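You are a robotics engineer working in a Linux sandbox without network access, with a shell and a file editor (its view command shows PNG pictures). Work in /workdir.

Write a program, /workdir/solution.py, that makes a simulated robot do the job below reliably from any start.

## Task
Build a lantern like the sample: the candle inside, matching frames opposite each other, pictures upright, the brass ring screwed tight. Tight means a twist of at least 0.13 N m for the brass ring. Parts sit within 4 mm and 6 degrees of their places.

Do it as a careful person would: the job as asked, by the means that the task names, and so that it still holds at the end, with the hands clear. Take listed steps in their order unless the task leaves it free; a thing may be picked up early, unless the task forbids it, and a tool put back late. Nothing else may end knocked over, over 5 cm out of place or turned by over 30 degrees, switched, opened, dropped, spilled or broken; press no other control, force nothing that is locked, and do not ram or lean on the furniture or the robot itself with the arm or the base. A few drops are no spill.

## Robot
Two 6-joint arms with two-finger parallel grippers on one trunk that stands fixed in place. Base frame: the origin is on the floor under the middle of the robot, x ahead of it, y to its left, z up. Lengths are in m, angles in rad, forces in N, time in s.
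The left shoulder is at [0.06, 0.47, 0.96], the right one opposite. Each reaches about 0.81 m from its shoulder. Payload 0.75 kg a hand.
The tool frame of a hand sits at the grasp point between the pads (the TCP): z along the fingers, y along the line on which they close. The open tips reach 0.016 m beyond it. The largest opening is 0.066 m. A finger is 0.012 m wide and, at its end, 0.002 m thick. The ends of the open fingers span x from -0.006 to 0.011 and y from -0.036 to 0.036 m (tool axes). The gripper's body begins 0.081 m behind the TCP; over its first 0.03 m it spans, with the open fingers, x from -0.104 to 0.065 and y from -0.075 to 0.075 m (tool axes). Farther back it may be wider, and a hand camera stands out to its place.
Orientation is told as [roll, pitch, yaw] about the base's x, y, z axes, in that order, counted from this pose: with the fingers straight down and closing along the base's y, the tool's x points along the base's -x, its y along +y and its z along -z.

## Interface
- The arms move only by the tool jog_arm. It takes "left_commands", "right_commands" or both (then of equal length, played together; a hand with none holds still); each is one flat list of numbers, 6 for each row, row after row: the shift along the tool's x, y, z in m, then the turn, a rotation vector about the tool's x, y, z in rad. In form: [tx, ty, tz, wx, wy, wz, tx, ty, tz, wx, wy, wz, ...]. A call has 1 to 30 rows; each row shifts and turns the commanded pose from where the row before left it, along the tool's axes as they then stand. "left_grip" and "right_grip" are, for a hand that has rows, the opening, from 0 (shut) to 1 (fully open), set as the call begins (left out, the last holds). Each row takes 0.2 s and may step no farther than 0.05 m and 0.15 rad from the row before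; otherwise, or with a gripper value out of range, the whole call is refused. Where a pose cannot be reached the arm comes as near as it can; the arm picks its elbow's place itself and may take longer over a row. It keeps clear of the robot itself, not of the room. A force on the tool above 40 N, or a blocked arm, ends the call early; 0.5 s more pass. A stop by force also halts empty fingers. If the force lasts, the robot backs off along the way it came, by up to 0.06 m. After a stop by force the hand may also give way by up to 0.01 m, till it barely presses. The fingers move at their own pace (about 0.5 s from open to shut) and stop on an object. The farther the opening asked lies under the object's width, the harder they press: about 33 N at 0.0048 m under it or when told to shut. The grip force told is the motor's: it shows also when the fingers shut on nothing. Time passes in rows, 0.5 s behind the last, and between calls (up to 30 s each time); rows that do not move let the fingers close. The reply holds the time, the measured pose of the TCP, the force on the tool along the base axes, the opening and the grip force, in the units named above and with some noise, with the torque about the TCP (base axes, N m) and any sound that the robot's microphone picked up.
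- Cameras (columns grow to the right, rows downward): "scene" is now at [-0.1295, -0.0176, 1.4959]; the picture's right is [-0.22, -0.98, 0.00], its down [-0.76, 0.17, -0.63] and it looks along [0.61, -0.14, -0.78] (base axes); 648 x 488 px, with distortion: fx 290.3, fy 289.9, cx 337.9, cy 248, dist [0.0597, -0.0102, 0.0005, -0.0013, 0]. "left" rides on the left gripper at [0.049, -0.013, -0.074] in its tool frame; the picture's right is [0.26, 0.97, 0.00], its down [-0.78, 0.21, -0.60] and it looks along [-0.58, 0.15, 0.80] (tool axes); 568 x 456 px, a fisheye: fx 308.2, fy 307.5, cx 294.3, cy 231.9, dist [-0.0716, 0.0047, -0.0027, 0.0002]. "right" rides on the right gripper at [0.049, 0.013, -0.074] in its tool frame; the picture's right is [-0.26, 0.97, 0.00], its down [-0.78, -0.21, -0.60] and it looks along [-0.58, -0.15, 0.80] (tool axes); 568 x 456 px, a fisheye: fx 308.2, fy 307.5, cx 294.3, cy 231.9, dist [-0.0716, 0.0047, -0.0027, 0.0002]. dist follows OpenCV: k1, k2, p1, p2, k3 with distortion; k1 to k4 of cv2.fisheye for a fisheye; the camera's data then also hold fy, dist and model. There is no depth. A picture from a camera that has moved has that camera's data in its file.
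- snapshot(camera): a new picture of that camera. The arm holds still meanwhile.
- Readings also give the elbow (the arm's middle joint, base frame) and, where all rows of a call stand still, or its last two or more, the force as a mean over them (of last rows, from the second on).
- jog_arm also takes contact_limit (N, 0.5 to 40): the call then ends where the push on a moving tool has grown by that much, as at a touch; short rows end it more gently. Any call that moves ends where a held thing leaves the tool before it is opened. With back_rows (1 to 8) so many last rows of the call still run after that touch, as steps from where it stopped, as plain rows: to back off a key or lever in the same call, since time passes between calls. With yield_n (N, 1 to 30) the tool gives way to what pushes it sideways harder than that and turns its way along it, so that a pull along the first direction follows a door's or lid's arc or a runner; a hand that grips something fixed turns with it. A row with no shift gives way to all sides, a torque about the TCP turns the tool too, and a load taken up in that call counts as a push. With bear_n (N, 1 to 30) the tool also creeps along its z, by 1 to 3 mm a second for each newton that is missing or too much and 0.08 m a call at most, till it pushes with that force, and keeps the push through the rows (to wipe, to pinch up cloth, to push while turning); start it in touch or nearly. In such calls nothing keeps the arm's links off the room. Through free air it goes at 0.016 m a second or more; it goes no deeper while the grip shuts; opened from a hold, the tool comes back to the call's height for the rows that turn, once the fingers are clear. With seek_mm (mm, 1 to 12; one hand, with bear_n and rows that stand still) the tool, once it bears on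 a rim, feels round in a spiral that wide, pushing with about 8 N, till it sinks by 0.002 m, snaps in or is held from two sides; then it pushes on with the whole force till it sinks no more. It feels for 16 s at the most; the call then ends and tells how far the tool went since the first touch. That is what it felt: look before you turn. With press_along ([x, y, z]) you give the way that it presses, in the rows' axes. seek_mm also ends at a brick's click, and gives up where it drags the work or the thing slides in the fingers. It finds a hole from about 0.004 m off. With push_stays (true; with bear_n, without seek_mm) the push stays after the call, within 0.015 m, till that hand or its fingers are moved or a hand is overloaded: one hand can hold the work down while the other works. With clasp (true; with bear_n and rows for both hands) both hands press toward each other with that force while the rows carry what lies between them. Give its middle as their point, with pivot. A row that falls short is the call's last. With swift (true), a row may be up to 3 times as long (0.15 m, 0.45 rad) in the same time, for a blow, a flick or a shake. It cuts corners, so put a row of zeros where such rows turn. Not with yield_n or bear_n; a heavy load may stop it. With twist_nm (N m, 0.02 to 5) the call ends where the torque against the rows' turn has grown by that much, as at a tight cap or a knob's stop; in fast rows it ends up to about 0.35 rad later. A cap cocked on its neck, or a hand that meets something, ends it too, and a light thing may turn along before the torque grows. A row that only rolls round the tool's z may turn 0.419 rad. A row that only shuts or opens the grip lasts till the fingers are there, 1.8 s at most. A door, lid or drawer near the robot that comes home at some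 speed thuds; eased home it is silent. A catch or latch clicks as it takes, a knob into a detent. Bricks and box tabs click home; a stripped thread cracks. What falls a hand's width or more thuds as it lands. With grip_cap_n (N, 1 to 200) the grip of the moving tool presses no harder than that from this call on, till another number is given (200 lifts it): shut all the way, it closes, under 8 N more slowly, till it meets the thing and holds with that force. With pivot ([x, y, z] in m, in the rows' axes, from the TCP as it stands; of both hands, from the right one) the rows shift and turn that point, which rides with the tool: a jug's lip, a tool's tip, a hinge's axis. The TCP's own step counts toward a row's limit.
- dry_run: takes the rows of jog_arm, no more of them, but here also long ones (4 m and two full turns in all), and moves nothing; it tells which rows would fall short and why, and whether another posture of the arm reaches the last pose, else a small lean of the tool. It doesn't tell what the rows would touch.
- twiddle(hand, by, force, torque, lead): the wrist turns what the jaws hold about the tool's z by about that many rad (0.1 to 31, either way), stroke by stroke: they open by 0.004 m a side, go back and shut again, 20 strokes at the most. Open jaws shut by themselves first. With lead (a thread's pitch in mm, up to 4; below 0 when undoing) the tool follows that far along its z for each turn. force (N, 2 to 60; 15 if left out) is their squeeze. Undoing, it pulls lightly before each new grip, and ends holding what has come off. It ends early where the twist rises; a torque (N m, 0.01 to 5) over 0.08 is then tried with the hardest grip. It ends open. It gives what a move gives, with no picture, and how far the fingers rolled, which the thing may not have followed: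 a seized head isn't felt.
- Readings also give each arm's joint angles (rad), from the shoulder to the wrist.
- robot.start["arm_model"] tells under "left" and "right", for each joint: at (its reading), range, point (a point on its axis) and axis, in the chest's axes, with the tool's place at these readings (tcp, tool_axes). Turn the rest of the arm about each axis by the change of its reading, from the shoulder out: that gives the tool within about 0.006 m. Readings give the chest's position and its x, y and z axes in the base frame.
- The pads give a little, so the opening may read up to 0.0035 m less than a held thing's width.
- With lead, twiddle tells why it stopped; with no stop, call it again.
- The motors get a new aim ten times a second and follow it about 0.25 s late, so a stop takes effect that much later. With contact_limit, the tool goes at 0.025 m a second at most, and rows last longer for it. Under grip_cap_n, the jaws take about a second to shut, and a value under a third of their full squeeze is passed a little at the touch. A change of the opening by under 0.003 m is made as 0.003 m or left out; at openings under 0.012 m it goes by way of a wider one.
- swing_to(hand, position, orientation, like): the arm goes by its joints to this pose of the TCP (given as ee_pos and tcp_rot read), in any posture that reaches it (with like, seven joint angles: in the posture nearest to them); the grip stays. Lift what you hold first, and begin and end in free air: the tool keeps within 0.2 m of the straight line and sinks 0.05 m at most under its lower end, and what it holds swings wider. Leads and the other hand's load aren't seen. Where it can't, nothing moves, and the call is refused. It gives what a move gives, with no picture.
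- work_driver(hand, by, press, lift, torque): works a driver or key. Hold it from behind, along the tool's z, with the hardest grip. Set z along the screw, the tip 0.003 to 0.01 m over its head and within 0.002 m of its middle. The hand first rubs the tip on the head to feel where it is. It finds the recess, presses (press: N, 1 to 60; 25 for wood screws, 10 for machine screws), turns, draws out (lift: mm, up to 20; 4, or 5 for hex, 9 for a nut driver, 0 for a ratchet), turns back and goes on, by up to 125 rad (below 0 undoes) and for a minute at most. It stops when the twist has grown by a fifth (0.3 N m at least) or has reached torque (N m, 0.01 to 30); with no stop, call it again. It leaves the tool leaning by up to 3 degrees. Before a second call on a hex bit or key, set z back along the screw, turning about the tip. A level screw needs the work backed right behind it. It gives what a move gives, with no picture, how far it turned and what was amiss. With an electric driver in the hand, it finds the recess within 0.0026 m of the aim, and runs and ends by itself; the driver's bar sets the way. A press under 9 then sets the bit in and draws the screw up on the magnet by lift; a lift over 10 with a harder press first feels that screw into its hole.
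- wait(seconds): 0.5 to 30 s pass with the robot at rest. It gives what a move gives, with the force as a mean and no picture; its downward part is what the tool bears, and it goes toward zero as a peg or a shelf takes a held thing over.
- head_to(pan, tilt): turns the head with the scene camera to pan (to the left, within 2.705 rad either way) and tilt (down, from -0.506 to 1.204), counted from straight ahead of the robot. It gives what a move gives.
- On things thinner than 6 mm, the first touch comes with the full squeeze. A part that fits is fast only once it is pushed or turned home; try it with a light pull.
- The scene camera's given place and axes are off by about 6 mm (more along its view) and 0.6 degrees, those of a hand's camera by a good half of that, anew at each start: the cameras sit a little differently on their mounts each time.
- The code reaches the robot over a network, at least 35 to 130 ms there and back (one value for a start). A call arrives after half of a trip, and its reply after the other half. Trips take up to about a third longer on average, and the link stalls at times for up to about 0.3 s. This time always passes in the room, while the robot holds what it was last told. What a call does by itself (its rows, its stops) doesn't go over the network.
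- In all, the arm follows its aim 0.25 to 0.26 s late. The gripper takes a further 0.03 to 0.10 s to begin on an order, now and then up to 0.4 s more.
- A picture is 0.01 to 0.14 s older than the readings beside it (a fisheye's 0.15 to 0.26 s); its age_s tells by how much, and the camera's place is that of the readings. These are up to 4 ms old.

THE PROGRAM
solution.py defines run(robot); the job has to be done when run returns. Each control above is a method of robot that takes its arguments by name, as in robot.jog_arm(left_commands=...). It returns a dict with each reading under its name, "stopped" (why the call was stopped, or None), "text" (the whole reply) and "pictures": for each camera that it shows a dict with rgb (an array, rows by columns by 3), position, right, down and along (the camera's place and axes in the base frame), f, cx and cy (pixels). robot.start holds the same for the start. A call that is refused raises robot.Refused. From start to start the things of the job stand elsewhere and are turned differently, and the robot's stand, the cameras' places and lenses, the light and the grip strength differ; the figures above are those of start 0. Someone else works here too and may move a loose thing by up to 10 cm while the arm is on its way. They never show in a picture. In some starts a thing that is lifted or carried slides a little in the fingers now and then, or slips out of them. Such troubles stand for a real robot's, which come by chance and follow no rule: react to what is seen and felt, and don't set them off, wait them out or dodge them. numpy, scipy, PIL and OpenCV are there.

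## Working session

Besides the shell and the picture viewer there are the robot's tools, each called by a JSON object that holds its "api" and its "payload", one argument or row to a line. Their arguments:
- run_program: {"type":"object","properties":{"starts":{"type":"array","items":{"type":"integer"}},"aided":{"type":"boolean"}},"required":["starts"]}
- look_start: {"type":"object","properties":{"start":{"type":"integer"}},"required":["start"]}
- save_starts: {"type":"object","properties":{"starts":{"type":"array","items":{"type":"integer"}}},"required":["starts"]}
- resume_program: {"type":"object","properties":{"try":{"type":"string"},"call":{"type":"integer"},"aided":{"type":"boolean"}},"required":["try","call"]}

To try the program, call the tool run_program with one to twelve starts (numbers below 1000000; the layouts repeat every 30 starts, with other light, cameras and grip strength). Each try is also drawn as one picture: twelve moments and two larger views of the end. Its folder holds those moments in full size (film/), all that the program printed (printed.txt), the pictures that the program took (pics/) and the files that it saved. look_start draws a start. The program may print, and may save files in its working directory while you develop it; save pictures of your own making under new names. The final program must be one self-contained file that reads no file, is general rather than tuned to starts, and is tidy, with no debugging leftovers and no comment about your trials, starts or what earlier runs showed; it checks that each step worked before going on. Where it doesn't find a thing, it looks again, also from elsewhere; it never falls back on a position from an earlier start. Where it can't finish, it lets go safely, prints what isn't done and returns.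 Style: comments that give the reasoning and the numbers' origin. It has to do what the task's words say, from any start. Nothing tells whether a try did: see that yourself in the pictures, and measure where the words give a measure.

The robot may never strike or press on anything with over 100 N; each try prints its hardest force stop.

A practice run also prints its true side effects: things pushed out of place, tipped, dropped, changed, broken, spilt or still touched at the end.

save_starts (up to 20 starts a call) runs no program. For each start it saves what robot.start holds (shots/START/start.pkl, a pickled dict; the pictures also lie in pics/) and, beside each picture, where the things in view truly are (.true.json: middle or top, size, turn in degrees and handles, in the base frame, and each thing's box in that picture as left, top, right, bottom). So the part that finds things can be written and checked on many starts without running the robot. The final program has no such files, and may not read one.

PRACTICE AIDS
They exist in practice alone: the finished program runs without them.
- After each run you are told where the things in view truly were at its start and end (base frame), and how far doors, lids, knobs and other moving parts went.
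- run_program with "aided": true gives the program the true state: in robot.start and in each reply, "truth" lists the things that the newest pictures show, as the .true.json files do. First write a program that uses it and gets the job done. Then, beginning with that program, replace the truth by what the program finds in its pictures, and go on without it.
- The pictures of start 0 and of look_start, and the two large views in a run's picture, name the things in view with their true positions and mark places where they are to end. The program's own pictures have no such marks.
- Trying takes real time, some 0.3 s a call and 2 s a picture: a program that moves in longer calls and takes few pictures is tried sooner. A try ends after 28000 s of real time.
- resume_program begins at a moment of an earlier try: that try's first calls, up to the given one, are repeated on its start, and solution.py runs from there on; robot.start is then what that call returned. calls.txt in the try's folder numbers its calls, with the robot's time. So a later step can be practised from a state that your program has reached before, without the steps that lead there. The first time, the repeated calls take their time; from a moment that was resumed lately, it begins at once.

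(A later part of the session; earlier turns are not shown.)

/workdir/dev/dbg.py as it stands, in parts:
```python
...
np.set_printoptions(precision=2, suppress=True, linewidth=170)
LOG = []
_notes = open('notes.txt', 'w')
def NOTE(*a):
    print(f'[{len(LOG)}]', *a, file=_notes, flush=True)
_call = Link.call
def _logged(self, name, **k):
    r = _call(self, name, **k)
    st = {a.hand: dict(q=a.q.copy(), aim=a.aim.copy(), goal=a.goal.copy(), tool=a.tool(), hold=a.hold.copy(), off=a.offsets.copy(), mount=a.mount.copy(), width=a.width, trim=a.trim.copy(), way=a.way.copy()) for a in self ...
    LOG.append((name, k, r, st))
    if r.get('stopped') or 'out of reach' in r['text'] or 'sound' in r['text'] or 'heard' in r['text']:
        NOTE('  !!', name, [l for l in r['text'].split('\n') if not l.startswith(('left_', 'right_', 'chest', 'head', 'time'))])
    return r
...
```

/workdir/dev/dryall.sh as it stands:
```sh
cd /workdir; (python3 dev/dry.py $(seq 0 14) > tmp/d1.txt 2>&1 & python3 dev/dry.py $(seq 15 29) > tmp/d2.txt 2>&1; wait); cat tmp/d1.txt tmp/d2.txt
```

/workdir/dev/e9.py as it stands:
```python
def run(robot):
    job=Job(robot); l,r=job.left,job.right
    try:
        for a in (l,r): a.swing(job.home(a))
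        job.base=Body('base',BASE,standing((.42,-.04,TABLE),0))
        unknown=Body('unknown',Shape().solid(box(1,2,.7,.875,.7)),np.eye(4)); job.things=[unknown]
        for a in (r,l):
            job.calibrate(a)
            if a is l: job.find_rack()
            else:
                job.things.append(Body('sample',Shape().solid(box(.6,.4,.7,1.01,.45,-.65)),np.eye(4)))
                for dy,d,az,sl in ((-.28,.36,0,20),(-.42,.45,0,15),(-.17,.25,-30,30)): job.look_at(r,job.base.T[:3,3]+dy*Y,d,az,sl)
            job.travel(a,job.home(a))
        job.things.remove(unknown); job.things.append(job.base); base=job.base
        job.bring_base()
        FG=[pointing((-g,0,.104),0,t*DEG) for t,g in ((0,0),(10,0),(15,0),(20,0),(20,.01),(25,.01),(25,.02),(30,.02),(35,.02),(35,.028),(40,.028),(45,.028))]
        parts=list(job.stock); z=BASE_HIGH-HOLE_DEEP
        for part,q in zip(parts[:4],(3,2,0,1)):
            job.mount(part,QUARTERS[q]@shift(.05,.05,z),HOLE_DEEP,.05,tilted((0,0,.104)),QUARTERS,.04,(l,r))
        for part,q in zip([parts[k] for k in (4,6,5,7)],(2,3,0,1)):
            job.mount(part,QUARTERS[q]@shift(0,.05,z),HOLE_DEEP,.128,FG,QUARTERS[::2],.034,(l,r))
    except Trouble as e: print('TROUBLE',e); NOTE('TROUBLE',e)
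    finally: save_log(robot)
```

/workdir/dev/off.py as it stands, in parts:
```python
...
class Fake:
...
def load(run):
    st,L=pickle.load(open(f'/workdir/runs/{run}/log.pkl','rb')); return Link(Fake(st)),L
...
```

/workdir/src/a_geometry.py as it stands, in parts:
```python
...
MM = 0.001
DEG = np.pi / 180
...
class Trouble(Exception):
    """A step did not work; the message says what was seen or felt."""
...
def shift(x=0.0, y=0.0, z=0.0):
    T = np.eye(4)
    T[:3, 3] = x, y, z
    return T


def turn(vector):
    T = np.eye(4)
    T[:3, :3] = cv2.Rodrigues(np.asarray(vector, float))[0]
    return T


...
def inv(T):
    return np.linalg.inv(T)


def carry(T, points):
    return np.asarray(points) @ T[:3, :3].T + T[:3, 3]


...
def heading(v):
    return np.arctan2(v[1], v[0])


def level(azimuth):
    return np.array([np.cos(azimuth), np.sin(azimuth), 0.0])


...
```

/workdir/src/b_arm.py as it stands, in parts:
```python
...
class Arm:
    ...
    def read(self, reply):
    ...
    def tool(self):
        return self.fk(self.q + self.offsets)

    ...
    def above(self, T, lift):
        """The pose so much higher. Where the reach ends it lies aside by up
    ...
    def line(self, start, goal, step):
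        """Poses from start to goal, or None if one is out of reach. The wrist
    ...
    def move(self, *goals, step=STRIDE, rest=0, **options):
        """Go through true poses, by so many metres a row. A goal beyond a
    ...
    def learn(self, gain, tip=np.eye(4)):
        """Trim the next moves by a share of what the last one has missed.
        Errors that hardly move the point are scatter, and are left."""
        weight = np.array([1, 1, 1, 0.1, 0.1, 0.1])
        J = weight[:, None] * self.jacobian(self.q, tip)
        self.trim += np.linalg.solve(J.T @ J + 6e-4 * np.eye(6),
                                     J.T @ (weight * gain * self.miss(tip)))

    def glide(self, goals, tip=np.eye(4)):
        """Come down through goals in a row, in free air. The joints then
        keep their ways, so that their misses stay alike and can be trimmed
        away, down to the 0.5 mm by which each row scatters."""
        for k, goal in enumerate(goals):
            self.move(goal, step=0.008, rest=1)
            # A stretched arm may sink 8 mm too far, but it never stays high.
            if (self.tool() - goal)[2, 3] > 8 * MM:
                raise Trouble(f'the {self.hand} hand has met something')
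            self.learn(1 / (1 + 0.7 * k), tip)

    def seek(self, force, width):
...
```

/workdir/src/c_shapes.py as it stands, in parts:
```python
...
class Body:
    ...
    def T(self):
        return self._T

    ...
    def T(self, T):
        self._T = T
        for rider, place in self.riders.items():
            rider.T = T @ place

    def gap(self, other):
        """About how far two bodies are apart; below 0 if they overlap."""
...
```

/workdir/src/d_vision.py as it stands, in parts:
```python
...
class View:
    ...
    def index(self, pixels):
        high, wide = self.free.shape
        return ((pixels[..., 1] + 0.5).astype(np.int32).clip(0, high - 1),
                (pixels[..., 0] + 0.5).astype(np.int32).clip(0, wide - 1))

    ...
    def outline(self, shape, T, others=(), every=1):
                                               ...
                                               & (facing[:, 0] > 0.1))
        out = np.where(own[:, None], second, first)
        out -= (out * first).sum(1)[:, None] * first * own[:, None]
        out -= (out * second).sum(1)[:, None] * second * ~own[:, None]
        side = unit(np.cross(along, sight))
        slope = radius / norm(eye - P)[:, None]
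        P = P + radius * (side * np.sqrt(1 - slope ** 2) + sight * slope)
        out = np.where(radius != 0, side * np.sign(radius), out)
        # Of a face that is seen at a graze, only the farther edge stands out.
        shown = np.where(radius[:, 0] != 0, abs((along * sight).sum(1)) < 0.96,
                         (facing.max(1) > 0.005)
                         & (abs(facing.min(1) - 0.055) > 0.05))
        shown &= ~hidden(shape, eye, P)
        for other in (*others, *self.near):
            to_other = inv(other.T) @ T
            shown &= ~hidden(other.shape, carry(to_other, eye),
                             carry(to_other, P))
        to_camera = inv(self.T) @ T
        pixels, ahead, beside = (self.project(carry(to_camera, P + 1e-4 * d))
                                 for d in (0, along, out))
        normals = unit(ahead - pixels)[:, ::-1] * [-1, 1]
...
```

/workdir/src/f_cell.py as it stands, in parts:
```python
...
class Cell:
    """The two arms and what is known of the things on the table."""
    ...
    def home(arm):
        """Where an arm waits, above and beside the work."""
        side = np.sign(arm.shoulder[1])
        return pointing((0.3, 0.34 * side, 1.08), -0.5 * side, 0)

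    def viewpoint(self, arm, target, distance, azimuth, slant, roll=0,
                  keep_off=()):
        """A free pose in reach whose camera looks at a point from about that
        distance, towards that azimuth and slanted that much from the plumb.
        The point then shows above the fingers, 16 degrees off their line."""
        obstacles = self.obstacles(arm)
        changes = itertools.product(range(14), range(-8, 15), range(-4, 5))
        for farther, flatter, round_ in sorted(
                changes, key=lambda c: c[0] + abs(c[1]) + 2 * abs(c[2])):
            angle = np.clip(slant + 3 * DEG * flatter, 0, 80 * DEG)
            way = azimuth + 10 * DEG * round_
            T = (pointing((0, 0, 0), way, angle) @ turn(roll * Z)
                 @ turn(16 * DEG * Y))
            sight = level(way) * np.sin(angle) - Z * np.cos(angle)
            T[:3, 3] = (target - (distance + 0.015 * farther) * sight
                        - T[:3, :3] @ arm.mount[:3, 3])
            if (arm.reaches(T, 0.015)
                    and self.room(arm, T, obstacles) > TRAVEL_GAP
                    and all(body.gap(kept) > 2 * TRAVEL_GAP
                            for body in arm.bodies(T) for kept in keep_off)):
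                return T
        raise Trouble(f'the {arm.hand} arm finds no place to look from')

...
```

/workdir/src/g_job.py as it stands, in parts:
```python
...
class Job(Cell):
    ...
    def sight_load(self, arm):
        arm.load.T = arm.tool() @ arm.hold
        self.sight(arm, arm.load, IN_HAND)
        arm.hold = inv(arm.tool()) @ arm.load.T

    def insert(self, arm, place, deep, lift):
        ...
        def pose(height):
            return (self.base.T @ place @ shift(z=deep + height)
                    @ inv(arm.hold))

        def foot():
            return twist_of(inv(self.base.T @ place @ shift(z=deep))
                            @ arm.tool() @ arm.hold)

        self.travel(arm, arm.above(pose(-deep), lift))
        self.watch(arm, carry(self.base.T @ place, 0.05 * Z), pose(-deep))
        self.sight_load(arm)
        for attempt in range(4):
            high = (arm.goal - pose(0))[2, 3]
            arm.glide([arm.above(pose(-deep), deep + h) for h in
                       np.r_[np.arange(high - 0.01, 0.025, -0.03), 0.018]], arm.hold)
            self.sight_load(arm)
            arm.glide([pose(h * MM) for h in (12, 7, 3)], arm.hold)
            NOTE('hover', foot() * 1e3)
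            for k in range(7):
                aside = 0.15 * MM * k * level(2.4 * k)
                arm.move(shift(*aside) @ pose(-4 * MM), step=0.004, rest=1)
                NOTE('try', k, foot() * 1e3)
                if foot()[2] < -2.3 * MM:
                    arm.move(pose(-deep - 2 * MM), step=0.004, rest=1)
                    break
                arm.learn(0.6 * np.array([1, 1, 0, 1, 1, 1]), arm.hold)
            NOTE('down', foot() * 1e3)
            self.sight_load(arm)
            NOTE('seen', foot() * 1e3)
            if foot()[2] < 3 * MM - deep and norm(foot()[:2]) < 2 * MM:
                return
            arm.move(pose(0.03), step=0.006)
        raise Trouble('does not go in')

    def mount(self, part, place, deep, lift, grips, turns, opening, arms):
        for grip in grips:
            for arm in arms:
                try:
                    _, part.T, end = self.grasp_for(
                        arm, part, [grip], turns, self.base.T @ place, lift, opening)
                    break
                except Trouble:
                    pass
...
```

View /workdir/tmp/a.png

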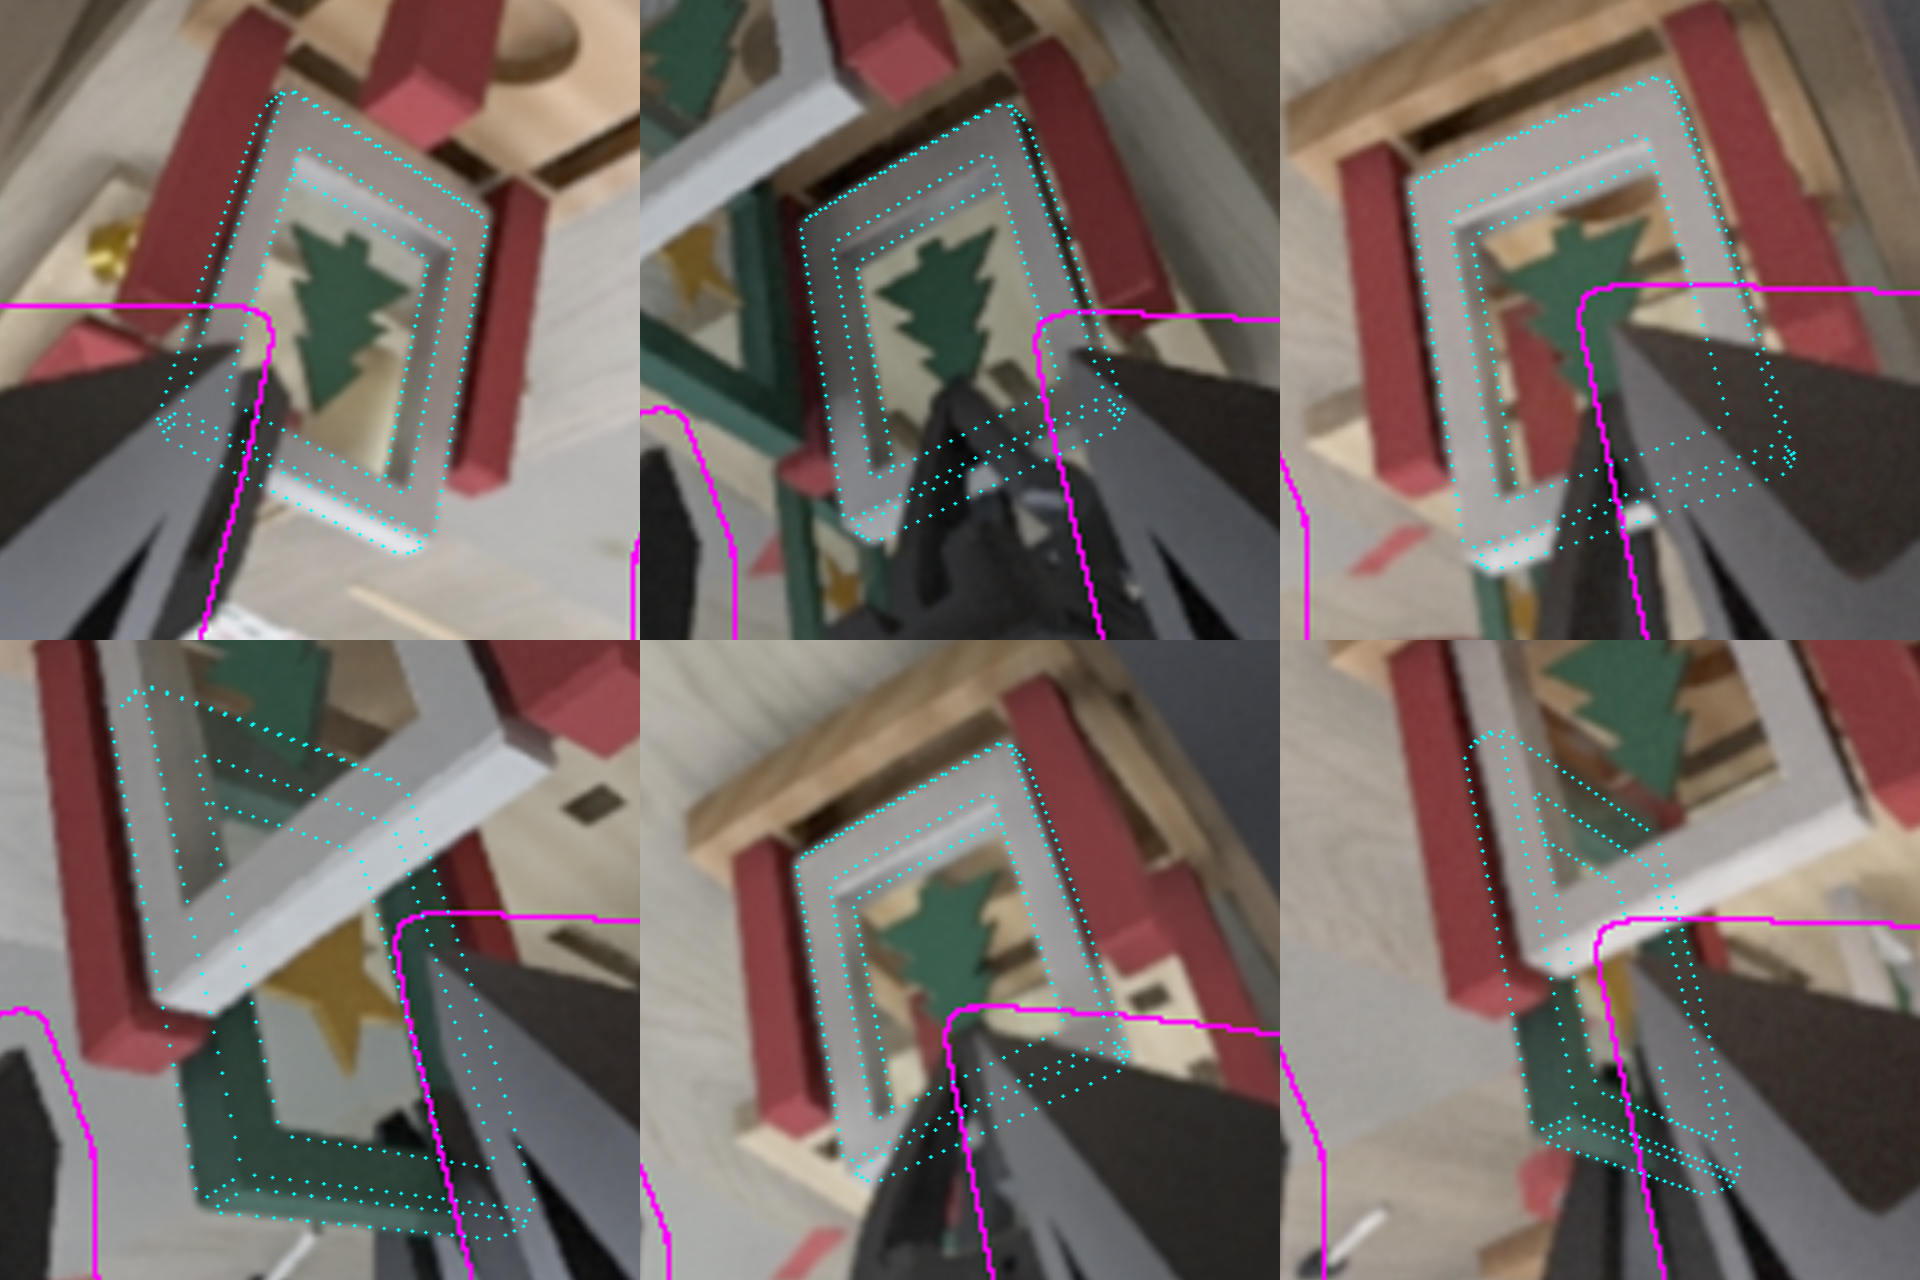

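```bash
cd /workdir && python3 - <<'E'
p='src/d_vision.py'; s=open(p).read()
s=s.replace('''        # Of a face that is seen at a graze, only the farther edge stands out.
        shown = np.where(radius[:, 0] != 0, abs((along * sight).sum(1)) < 0.96,
                         (facing.max(1) > 0.005)
                         & (abs(facing.min(1) - 0.055) > 0.05))
''','''        # A crease between two faces in view stands out only if it is sharp,
        # and if neither face is seen at a graze.
        crease = (facing.min(1) > 0.1) & ((first * second).sum(1) < 0.3)
        shown = np.where(radius[:, 0] != 0, abs((along * sight).sum(1)) < 0.96,
                         crease | (facing.prod(1) < 0))
''')
open(p,'w').write(s)
p='src/b_arm.py'; s=open(p).read()
s=s.replace('''        for k, goal in enumerate(goals):
            self.move(goal, step=0.008, rest=1)
            # A stretched arm may sink 8 mm too far, but it never stays high.
            if (self.tool() - goal)[2, 3] > 8 * MM:
                raise Trouble(f'the {self.hand} hand has met something')
            self.learn(1 / (1 + 0.7 * k), tip)
''','''        for goal in goals:
            self.move(goal, step=0.008, rest=1)
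            # A stretched arm misses its height by up to 9 mm.
            if (self.tool() - goal)[2, 3] > 14 * MM:
                raise Trouble(f'the {self.hand} hand has met something')
            self.learn(0.5, tip)
''')
open(p,'w').write(s)
p='src/f_cell.py'; s=open(p).read()
s=s.replace('''        The point then shows above the fingers, 16 degrees off their line."""
''','''        The point then shows over the gap between the fingers, 16 degrees off
        their line; the camera sits 7 degrees to one side of that gap."""
''')
s=s.replace('''                 @ turn(16 * DEG * Y))''','''                 @ turn(16 * DEG * Y) @ turn(-7 * DEG * np.sign(arm.mount[1, 3]) * X))''')
open(p,'w').write(s)
p='src/g_job.py'; s=open(p).read()
a=s.index("        for attempt in range(4):"); b=s.index("    def mount")
s=s[:a]+'''        arm.glide([arm.above(pose(-deep), deep + h) for h in
                   np.r_[np.arange(lift - deep - 0.01, 0.025, -0.03), 0.018]], arm.hold)
        for peck in range(8):
            self.sight_load(arm)
            aside = shift(*0.12 * MM * peck * level(2.4 * peck))
            arm.glide([aside @ pose(h * MM) for h in (12, 7, 3)], arm.hold)
            NOTE('hover', foot() * 1e3)
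            arm.move(aside @ pose(-4 * MM), step=1 * MM, rest=1)
            NOTE('try', peck, foot() * 1e3)
            if foot()[2] < -1.2 * MM:
                arm.move(pose(-deep / 2 - 2 * MM), step=2 * MM, rest=1)
                NOTE('half', foot() * 1e3)
            if foot()[2] < -3.5 * MM:
                arm.move(pose(-deep - 2 * MM), step=2 * MM, rest=1)
                NOTE('down', foot() * 1e3)
            if foot()[2] < 4 * MM - deep:
                return
            arm.move(pose(0.018), step=0.006)
        raise Trouble('does not go in')

'''+s[b:]
open(p,'w').write(s)
p='dev/e9.py'; s=open(p).read()
s=s.replace("zip([parts[k] for k in (4,6,5,7)],(2,3,0,1))","zip([parts[k] for k in (6,5,4,7)],(3,0,2,1))")
open(p,'w').write(s)
p='dev/dbg.py'; s=open(p).read()
s=s.replace("    LOG.append((name, k, r, st))\n","    if name == 'snapshot' and CELL: st['things'] = [(t.name, t.T.copy(), [a.hand for a in self.arms if a.load is t]) for t in CELL[0].things]\n    LOG.append((name, k, r, st))\n")
s=s.replace("LOG = []\n","LOG = []\nCELL = []\n_init = Cell.__init__\ndef _init2(self, robot): _init(self, robot); CELL.append(self)\nCell.__init__ = _init2\n")
open(p,'w').write(s)
E
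python3 tmp/v3.py; cat > tmp/t.py <<'E'
exec(open('/workdir/dev/off.py').read())
c=Cell(Fake(pickle.load(open('/workdir/shots/0/start.pkl','rb'))))
for a in (c.left,c.right):
    a.goal=c.home(a)
for a in (c.left,c.right):
    p=np.array([.35,0,.8]); T=c.viewpoint(a,p,.27,heading(p-a.shoulder),45*DEG); e=a.mount[:3,3]; d=carry(inv(T),p)-e; print(a.hand,(e+d*(0.016-e[2])/d[2])*1e3)
E
python3 tmp/t.py; dev/mk.sh dev/dbg.py dev/e9.py; dev/dryall.sh
```

```text
16 0.01 0.01 z [ 0.96  0.45  0.53 -0.92 -0.61 -0.79  1.06  0.64 -0.15] x [-0.22  0.01 -0.2   1.6   2.5   2.5   1.11 -0.83  3.19] 0.9592376659181685
16 1 1 z [ 1.77  1.32  1.37 -0.22  0.21 -0.1   1.57  1.27  0.31] x [-0.68 -0.44 -0.63  1.22  2.11  2.12  0.56 -1.48  2.57] 0.9723504444970855
16 1 1.5 z [ 1.28  0.88  1.   -0.46 -0.08 -0.51  1.47  1.35  0.22] x [-0.69 -0.46 -0.68  1.15  2.06  2.08  0.42 -1.71  2.38] 0.9764731695032766
16 1 2 z [ 0.69  0.43  0.5  -0.97 -0.34 -0.99  1.25  1.41  0.22] x [-0.69 -0.48 -0.7   1.14  1.99  2.06  0.29 -1.95  2.16] 0.9698617076247142
16 0.8 2 z [ 0.59  0.08  0.07 -1.27 -0.65 -1.36  1.38  1.48  0.15] x [-0.67 -0.39 -0.58  1.21  2.06  2.14  0.27 -1.94  2.12] 0.9723087084834208
16 1 2.5 z [ 0.28 -0.01  0.04 -1.35 -0.74 -1.51  1.43  1.4   0.13] x [-0.74 -0.51 -0.7   1.1   1.96  2.04  0.07 -2.12  1.93] 0.9633742739036146
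16 1.2 1.2 z [ 1.96  1.51  1.53 -0.08  0.38  0.03  1.73  1.38  0.4 ] x [-0.77 -0.53 -0.72  1.14  2.02  2.03  0.43 -1.6   2.44] 0.9733795227793506
16 1.2 2 z [ 1.11  0.79  0.84 -0.57 -0.12 -0.64  1.44  1.61  0.25] x [-0.79 -0.56 -0.78  1.05  1.94  1.98  0.22 -2.    2.14] 0.974768755501884
left [22.6  -1.78 16.  ]
right [22.93  1.65 16.  ]
1390 solution.py
0 calls 276 5.1 r:25 l:15 l:10 l:10 l:20/1 l:0 l:35/2 l:10
1 calls 276 5.2 l:10 l:0 l:0 l:0 l:0 l:0 l:0 l:0
2 calls 276 5.4 r:10 l:10 l:0 l:0 l:10 l:0 l:25/2 l:0
3 calls 276 5.1 r:0 r:0 r:0 l:10 r:20 l:10 r:10 l:20
4 calls 276 5.0 r:15 r:20 l:15 l:20 l:30/2 l:15 r:35/2 l:15
5 calls 277 5.6 l:0 l:0 l:0 l:0 l:0 l:0 l:0 l:0
6 calls 277 5.2 l:20 l:0 l:0 l:10 l:15 l:0 l:15 l:0
7 calls 276 5.2 r:25 l:15 l:10 l:10 l:20/1 l:0 l:40/28 l:10
8 calls 277 5.4 l:10 l:0 l:0 l:10 l:10 l:0 l:10 l:0
9 calls 277 5.5 l:10 l:0 l:0 l:0 l:0 l:0 l:0 l:0
10 calls 277 5.7 l:15 l:0 l:0 l:0 l:10 l:0 l:15 l:0
11 calls 277 5.3 l:15 l:0 l:0 l:0 l:10 l:0 l:15 l:0
12 calls 277 5.5 r:25 l:15 l:10 l:15 l:25/1 l:0 l:40/28 l:10
13 calls 277 5.6 l:10 l:0 l:0 l:0 l:0 l:0 l:10 l:0
14 calls 278 5.9 l:10 l:0 l:0 l:0 l:0 l:0 l:0 l:0
15 calls 277 5.2 l:0 l:0 l:0 l:0 l:0 l:0 l:0 l:0
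16 calls 275 5.4 r:10 l:0 l:0 l:0 l:10 l:0 l:15 l:0
17 calls 276 5.1 r:10 l:10 l:0 l:0 l:10 l:0 l:20/1 l:0
18 calls 278 5.5 l:0 l:0 l:0 l:0 l:0 l:0 l:0 l:0
19 calls 278 5.4 l:0 l:0 l:0 l:0 l:0 l:0 l:0 l:0
20 calls 277 5.3 r:35 l:20 l:10 l:20 l:25/2 l:10 l:40/28 l:10
21 calls 276 5.2 r:0 l:10 l:0 l:0 l:15 l:0 r:20/1 l:10
22 calls 277 5.2 l:30 l:10 l:10 l:10 l:20 l:0 l:25/1 l:0
23 calls 277 5.4 l:0 l:0 l:0 l:0 l:0 l:0 l:0 l:0
24 calls 277 5.7 l:0 l:0 l:0 l:0 l:0 l:0 l:0 l:0
25 calls 278 5.7 l:0 l:0 l:0 l:0 l:0 l:0 l:0 l:0
26 calls 279 5.3 l:0 l:0 l:0 l:0 l:0 l:0 l:0 l:0
27 calls 277 5.6 l:30 l:10 l:10 l:10 l:20 l:0 l:25/1 l:0
28 calls 277 5.7 l:0 l:0 l:0 l:0 l:0 l:0 l:0 l:0
29 calls 279 5.7 l:0 l:0 l:0 l:0 l:0 l:0 l:0 l:0
```

{"api": "run_program", "payload": {
  "starts": [7,28,12,2]
}}

```text
start 7: the program ran to its end; ended at 547 s after 392 calls; force stops 0; side effects: none; picture: runs/014_start7/film.png
truly, at the start (base frame, m): lantern base middle [0.416, -0.098, 0.763], turned 28.0 degrees; square post middle [0.379, 0.082, 0.815], turned -81.0 degrees; tree frame middle [0.364, 0.173, 0.814], turned -81.0 degrees; square post middle [0.43, 0.09, 0.815], turned -81.0 degrees; tree frame middle [0.415, 0.182, 0.814], turned -81.0 degrees; square post middle [0.482, 0.098, 0.815], turned -81.0 degrees; star frame middle [0.467, 0.19, 0.814], turned -81.0 degrees; square post middle [0.533, 0.107, 0.815], turned -81.0 degrees; star frame middle [0.518, 0.198, 0.814], turned -81.0 degrees; cream candle middle [0.438, -0.268, 0.786], turned 8.0 degrees; lantern roof middle [0.423, -0.398, 0.789], turned -89.0 degrees; brass ring middle [0.501, -0.263, 0.766], turned 39.0 degrees; slotted board middle [0.447, 0.151, 0.759], turned -81.0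 degrees; lantern parts tray middle [0.423, -0.358, 0.755], turned -89.0 degrees; masking tape scrap middle [0.593, 0.171, 0.752], turned -155.0 degrees
truly, at the end (base frame, m): lantern base middle [0.37, -0.04, 0.763], turned 0.0 degrees; square post middle [0.42, -0.09, 0.822], turned -90.0 degrees; tree frame middle [0.37, -0.091, 0.821], turned -180.0 degrees; square post middle [0.32, -0.09, 0.822], turned -90.0 degrees; tree frame middle [0.37, 0.009, 0.821], turned 0.0 degrees; square post middle [0.42, 0.009, 0.822], turned -90.0 degrees; star frame middle [0.419, -0.04, 0.821], turned -90.0 degrees; square post middle [0.32, 0.01, 0.822], turned -90.0 degrees; star frame middle [0.32, -0.041, 0.821], turned -90.0 degrees; cream candle middle [0.438, -0.268, 0.786], turned 8.0 degrees; lantern roof middle [0.423, -0.398, 0.789], turned -89.0 degrees; brass ring middle [0.501, -0.263, 0.766], turned 39.0 degrees; slotted board middle [0.446, 0.151, 0.759], turned -81.0 degrees; lantern parts tray middle [0.423, -0.358, 0.755], turned -89.0 degrees; masking tape scrap middle [0.593, 0.171, 0.752], turned -155.0 degrees; masking tape scrap middle [0.576, -0.368, 0.751], turned 131.0 degrees
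truly, parts that move: bottom right frame tab turns from 0 (shut) to 100 (open) degrees: -0 at the start, -0 to -0 on the way, -0 at the end; lower left frame tab turns from 0 (shut) to 100 (open) degrees: 92 at the start, 92 to 92 on the way, 92 at the end; bottom left frame tab turns from 0 (shut) to 100 (open) degrees: 92 at the start, 92 to 92 on the way, 92 at the end

start 28: the program ran to its end; ended at 619 s after 446 calls; force stops 0; side effects: none; picture: runs/014_start28/film.png
truly, at the start (base frame, m): lantern base middle [0.345, 0.009, 0.763], turned 154.0 degrees; square post middle [0.259, 0.2, 0.815], turned -99.0 degrees; tree frame middle [0.272, 0.292, 0.814], turned -99.0 degrees; square post middle [0.31, 0.192, 0.815], turned -99.0 degrees; tree frame middle [0.324, 0.284, 0.814], turned -99.0 degrees; square post middle [0.362, 0.184, 0.815], turned -99.0 degrees; star frame middle [0.375, 0.276, 0.814], turned -99.0 degrees; square post middle [0.413, 0.176, 0.815], turned -99.0 degrees; star frame middle [0.427, 0.268, 0.814], turned -99.0 degrees; cream candle middle [0.379, -0.157, 0.786], turned 80.0 degrees; lantern roof middle [0.363, -0.297, 0.789], turned -86.0 degrees; brass ring middle [0.264, -0.125, 0.759], turned -93.0 degrees; lantern parts tray middle [0.361, -0.257, 0.755], turned -86.0 degrees; slotted board middle [0.344, 0.245, 0.759], turned -99.0 degrees; masking tape scrap middle [0.476, -0.268, 0.751], turned 131.0 degrees; masking tape scrap middle [0.493, 0.271, 0.752], turned -155.0 degrees
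truly, at the end (base frame, m): lantern base middle [0.264, 0.069, 0.763], turned 179.0 degrees; square post middle [0.313, 0.018, 0.822], turned 178.0 degrees; tree frame middle [0.263, 0.019, 0.821], turned -1.0 degrees; square post middle [0.213, 0.02, 0.822], turned 179.0 degrees; tree frame middle [0.266, 0.119, 0.821], turned -1.0 degrees; square post middle [0.315, 0.118, 0.822], turned 179.0 degrees; star frame middle [0.314, 0.068, 0.821], turned -91.0 degrees; square post middle [0.215, 0.12, 0.822], turned 179.0 degrees; star frame middle [0.214, 0.07, 0.821], turned -91.0 degrees; cream candle middle [0.379, -0.157, 0.786], turned 80.0 degrees; lantern roof middle [0.363, -0.297, 0.789], turned -86.0 degrees; brass ring middle [0.264, -0.125, 0.759], turned -93.0 degrees; slotted board middle [0.344, 0.245, 0.759], turned -98.0 degrees; lantern parts tray middle [0.361, -0.257, 0.755], turned -86.0 degrees; masking tape scrap middle [0.493, 0.271, 0.752], turned -155.0 degrees; masking tape scrap middle [0.476, -0.268, 0.751], turned 131.0 degrees
truly, parts that move: bottom left frame tab turns from 0 (shut) to 100 (open) degrees: 92 at the start, 92 to 92 on the way, 92 at the end; bottom right frame tab turns from 0 (shut) to 100 (open) degrees: -0 at the start, -0 to -0 on the way, -0 at the end; upper left frame tab turns from 0 (shut) to 100 (open) degrees: -0 at the start, -0 to -0 on the way, -0 at the end

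start 12: the program ran to its end; ended at 587 s after 437 calls; force stops 0; side effects: none; picture: runs/014_start12/film.png
truly, at the start (base frame, m): lantern base middle [0.43, -0.089, 0.763], turned -8.0 degrees; square post middle [0.382, 0.084, 0.815], turned -89.0 degrees; tree frame middle [0.38, 0.177, 0.814], turned -89.0 degrees; square post middle [0.434, 0.085, 0.815], turned -89.0 degrees; tree frame middle [0.432, 0.178, 0.814], turned -89.0 degrees; square post middle [0.486, 0.087, 0.815], turned -89.0 degrees; star frame middle [0.484, 0.18, 0.814], turned -89.0 degrees; square post middle [0.538, 0.088, 0.815], turned -89.0 degrees; star frame middle [0.536, 0.181, 0.814], turned -89.0 degrees; cream candle middle [0.485, -0.274, 0.786], turned -93.0 degrees; lantern roof middle [0.439, -0.397, 0.789], turned -93.0 degrees; brass ring middle [0.433, -0.285, 0.764], turned 133.0 degrees; slotted board middle [0.459, 0.144, 0.759], turned -89.0 degrees; lantern parts tray middle [0.441, -0.357, 0.755], turned -93.0 degrees; masking tape scrap middle [0.576, -0.368, 0.751], turned 131.0 degrees; sample lantern middle [0.427, -0.613, 0.877], turned -110.0 degrees
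truly, at the end (base frame, m): lantern base middle [0.395, -0.039, 0.763], turned -1.0 degrees; square post middle [0.443, -0.09, 0.822], turned -91.0 degrees; tree frame middle [0.394, -0.088, 0.821], turned 179.0 degrees; square post middle [0.343, -0.088, 0.822], turned -91.0 degrees; tree frame middle [0.396, 0.011, 0.821], turned -1.0 degrees; square post middle [0.445, 0.01, 0.822], turned 179.0 degrees; star frame middle [0.445, -0.04, 0.821], turned -91.0 degrees; square post middle [0.346, 0.013, 0.822], turned 179.0 degrees; star frame middle [0.345, -0.038, 0.821], turned -91.0 degrees; cream candle middle [0.485, -0.274, 0.786], turned -93.0 degrees; lantern roof middle [0.439, -0.397, 0.789], turned -93.0 degrees; brass ring middle [0.433, -0.285, 0.764], turned 133.0 degrees; slotted board middle [0.459, 0.144, 0.759], turned -89.0 degrees; lantern parts tray middle [0.441, -0.357, 0.755], turned -93.0 degrees; masking tape scrap middle [0.593, 0.171, 0.752], turned -155.0 degrees
truly, parts that move: lower right frame tab turns from 0 (shut) to 100 (open) degrees: -0 at the start, -0 to -0 on the way, -0 at the end; bottom right frame tab turns from 0 (shut) to 100 (open) degrees: -0 at the start, -0 to -0 on the way, -0 at the end; upper left frame tab turns from 0 (shut) to 100 (open) degrees: -0 at the start, -0 to -0 on the way, -0 at the end; bottom left frame tab turns from 0 (shut) to 100 (open) degrees: 92 at the start, 92 to 92 on the way, 92 at the end; lower left frame tab turns from 0 (shut) to 100 (open) degrees: 92 at the start, 92 to 92 on the way, 92 at the end

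start 2: the program ran to its end; ended at 503 s after 360 calls; force stops 0; side effects: none; picture: runs/014_start2/film.png
truly, at the start (base frame, m): lantern base middle [0.346, -0.104, 0.763], turned 64.0 degrees; square post middle [0.28, 0.079, 0.815], turned -91.0 degrees; tree frame middle [0.282, 0.172, 0.814], turned -91.0 degrees; square post middle [0.332, 0.078, 0.815], turned -91.0 degrees; tree frame middle [0.334, 0.171, 0.814], turned -91.0 degrees; square post middle [0.384, 0.077, 0.815], turned -91.0 degrees; star frame middle [0.386, 0.17, 0.814], turned -91.0 degrees; square post middle [0.436, 0.077, 0.815], turned -91.0 degrees; star frame middle [0.438, 0.17, 0.814], turned -91.0 degrees; cream candle middle [0.357, -0.262, 0.786], turned -102.0 degrees; lantern roof middle [0.351, -0.391, 0.789], turned -88.0 degrees; brass ring middle [0.461, -0.294, 0.759], turned 176.0 degrees; lantern parts tray middle [0.349, -0.351, 0.755], turned -88.0 degrees; masking tape scrap middle [0.476, -0.368, 0.751], turned 131.0 degrees; slotted board middle [0.359, 0.136, 0.759], turned -91.0 degrees; craft spatula middle [0.676, -0.194, 0.77], turned 26.0 degrees
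truly, at the end (base frame, m): lantern base middle [0.293, -0.041, 0.763], turned 88.0 degrees; square post middle [0.341, -0.092, 0.822], turned -92.0 degrees; tree frame middle [0.291, -0.09, 0.821], turned -2.0 degrees; square post middle [0.242, -0.089, 0.822], turned -92.0 degrees; tree frame middle [0.295, 0.009, 0.821], turned -2.0 degrees; square post middle [0.345, 0.008, 0.822], turned -92.0 degrees; star frame middle [0.343, -0.042, 0.821], turned -92.0 degrees; square post middle [0.244, 0.011, 0.822], turned -91.0 degrees; star frame middle [0.243, -0.039, 0.821], turned -91.0 degrees; cream candle middle [0.357, -0.262, 0.786], turned -102.0 degrees; lantern roof middle [0.351, -0.391, 0.789], turned -88.0 degrees; brass ring middle [0.461, -0.294, 0.759], turned 176.0 degrees; slotted board middle [0.359, 0.136, 0.759], turned -91.0 degrees; lantern parts tray middle [0.349, -0.351, 0.755], turned -88.0 degrees; masking tape scrap middle [0.493, 0.171, 0.752], turned -155.0 degrees; masking tape scrap middle [0.476, -0.368, 0.751], turned 131.0 degrees
truly, parts that move: bottom right frame tab turns from 0 (shut) to 100 (open) degrees: -0 at the start, -0 to -0 on the way, -0 at the end; lower right frame tab turns from 0 (shut) to 100 (open) degrees: -0 at the start, -0 to -0 on the way, -0 at the end; lower left frame tab turns from 0 (shut) to 100 (open) degrees: 92 at the start, 92 to 92 on the way, 92 at the end; bottom left frame tab turns from 0 (shut) to 100 (open) degrees: 92 at the start, 92 to 92 on the way, 92 at the end
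```

```bash
cd /workdir && mkdir -p bak && cp -r src bak/src_014 && cp dev/e9.py bak/
for s in 7 28 12 2; do echo == $s; grep 'try\|down\|final\|=====' runs/014_start$s/notes.txt | sed 's/^\[[0-9]*\] //; s/[][]//g' | awk '{ if($1=="=====") printf "\n%s %s %s %s %s:", $2,$3,$4,$5,$6; else if($1=="try") printf " t(%.1f %.1f %.1f)",$3,$4,$5; else if($1=="down") printf " D%.1f",$4; else printf " F(%.1f %.1f %.1f)",$2,$3,$4 }'; echo; done
```

```text
== 7

post right tilt 25 0.0: t(-0.2 0.6 -4.4) D-11.6 F(0.1 -0.0 0.1)
post left tilt 20 0.0: t(0.9 0.1 -2.7) D-10.9 F(-0.2 -0.5 0.3)
post left tilt 10 0.0: t(-0.2 0.4 -3.8) D-10.9 F(0.2 0.1 0.1)
post left tilt 10 0.0: t(-0.5 -0.3 -5.0) D-11.4 F(-0.9 0.1 0.6)
green frame left tilt 25: t(-0.6 -0.1 -4.5) D-11.7 F(-3.3 3.0 1.0)
white frame left tilt 0: t(-0.7 0.5 -4.6) D-7.4 t(0.5 1.9 -4.7) D-7.8 t(-0.5 -4.8 4.5) t(-0.3 1.7 -5.3) D-9.5 F(1.7 3.4 1.0)
white frame right tilt 40: t(0.2 0.9 -3.8) D-10.3 F(-0.1 -0.5 1.5)
green frame left tilt 10: t(1.0 -0.1 1.5) t(0.2 -0.7 -5.0) D-9.6 F(-3.5 1.9 1.4)
== 28

post left tilt 0 0.0: t(0.4 -0.2 -3.7) D-11.6 F(0.7 0.2 0.7)
post left tilt 0 0.0: t(0.4 -0.1 -3.6) D-11.9 F(0.5 -0.1 0.4)
post left tilt 0 0.0: t(4.5 0.8 0.6) t(-0.3 -0.4 -3.4) D-12.4 F(0.8 0.2 0.4)
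post left tilt 0 0.0: t(-0.1 -0.4 -3.8) D-11.2 F(-0.1 -0.2 0.5)
green frame left tilt 0: t(3.3 0.6 -0.6) t(0.3 2.3 0.7) t(2.0 1.2 -0.1) t(2.1 2.5 0.6) t(0.2 -0.1 -0.8) t(0.4 -0.9 -3.5) D-10.8 F(0.1 0.6 1.1)
white frame left tilt 0: t(1.5 -6.7 3.2) t(0.2 -0.3 -4.7) D-8.6 F(0.6 2.7 1.2)
white frame left tilt 0: t(-0.4 -0.1 -4.1) D-10.4 F(0.5 -0.3 4.0)
green frame left tilt 0: t(2.4 0.8 -1.8) t(1.1 -0.3 -1.8) t(1.6 0.8 -2.1) t(0.5 -0.5 -1.9) D-10.6 F(-1.5 -0.1 4.1)
== 12

post right tilt 20 0.0: t(-0.1 -0.2 -2.6) D-11.4 F(0.0 0.2 0.0)
post left tilt 20 0.0: t(0.1 -0.1 -5.7) D-10.9 F(0.1 -0.2 1.1)
post left tilt 15 0.0: t(0.4 0.8 -0.8) t(0.2 -2.0 -6.9) D-13.2 F(-0.7 -0.3 0.3)
post left tilt 15 0.0: t(0.3 0.6 -3.8) D-10.2 F(-1.3 -0.1 1.1)
green frame left tilt 25: t(0.2 -0.9 -2.6) D-11.1 F(0.7 0.3 0.6)
white frame left tilt 10: t(1.2 -4.7 3.0) t(0.9 -1.3 -1.3) t(0.6 -1.1 -2.8) D-5.5 t(2.4 -1.5 1.9) t(-0.3 0.1 -4.9) D-9.9 F(1.2 2.4 1.2)
white frame right tilt 40: t(0.6 3.5 1.9) t(1.8 1.6 1.6) t(0.9 0.7 1.2) t(1.7 2.2 1.9) t(-0.8 0.3 -3.5) D-11.0 F(0.9 -2.0 1.6)
green frame left tilt 10: t(-1.1 0.0 -6.7) D-10.2 F(-0.8 -0.4 0.6)
== 2

post right tilt 10 0.0: t(-0.3 0.7 -6.2) D-11.8 F(0.2 0.5 0.3)
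post left tilt 10 0.0: t(-0.1 -0.0 -5.5) D-11.6 F(-0.2 -0.1 -0.3)
post left tilt 0 0.0: t(0.8 0.9 -5.9) D-11.4 F(-0.3 0.1 0.7)
post left tilt 0 0.0: t(-0.4 -0.6 -4.1) D-10.4 F(-0.5 -0.6 0.6)
green frame left tilt 10: t(-1.9 -0.8 -6.2) D-10.7 F(1.5 -0.0 0.3)
white frame left tilt 0: t(-0.8 -2.9 -0.0) t(1.0 0.8 -3.3) D-9.2 F(1.0 1.6 0.1)
white frame left tilt 25: t(0.8 -0.2 -5.4) D-11.4 F(-0.4 -0.7 4.0)
green frame left tilt 0: t(-1.2 -0.8 -5.0) D-10.7 F(1.5 -0.3 0.7)
```

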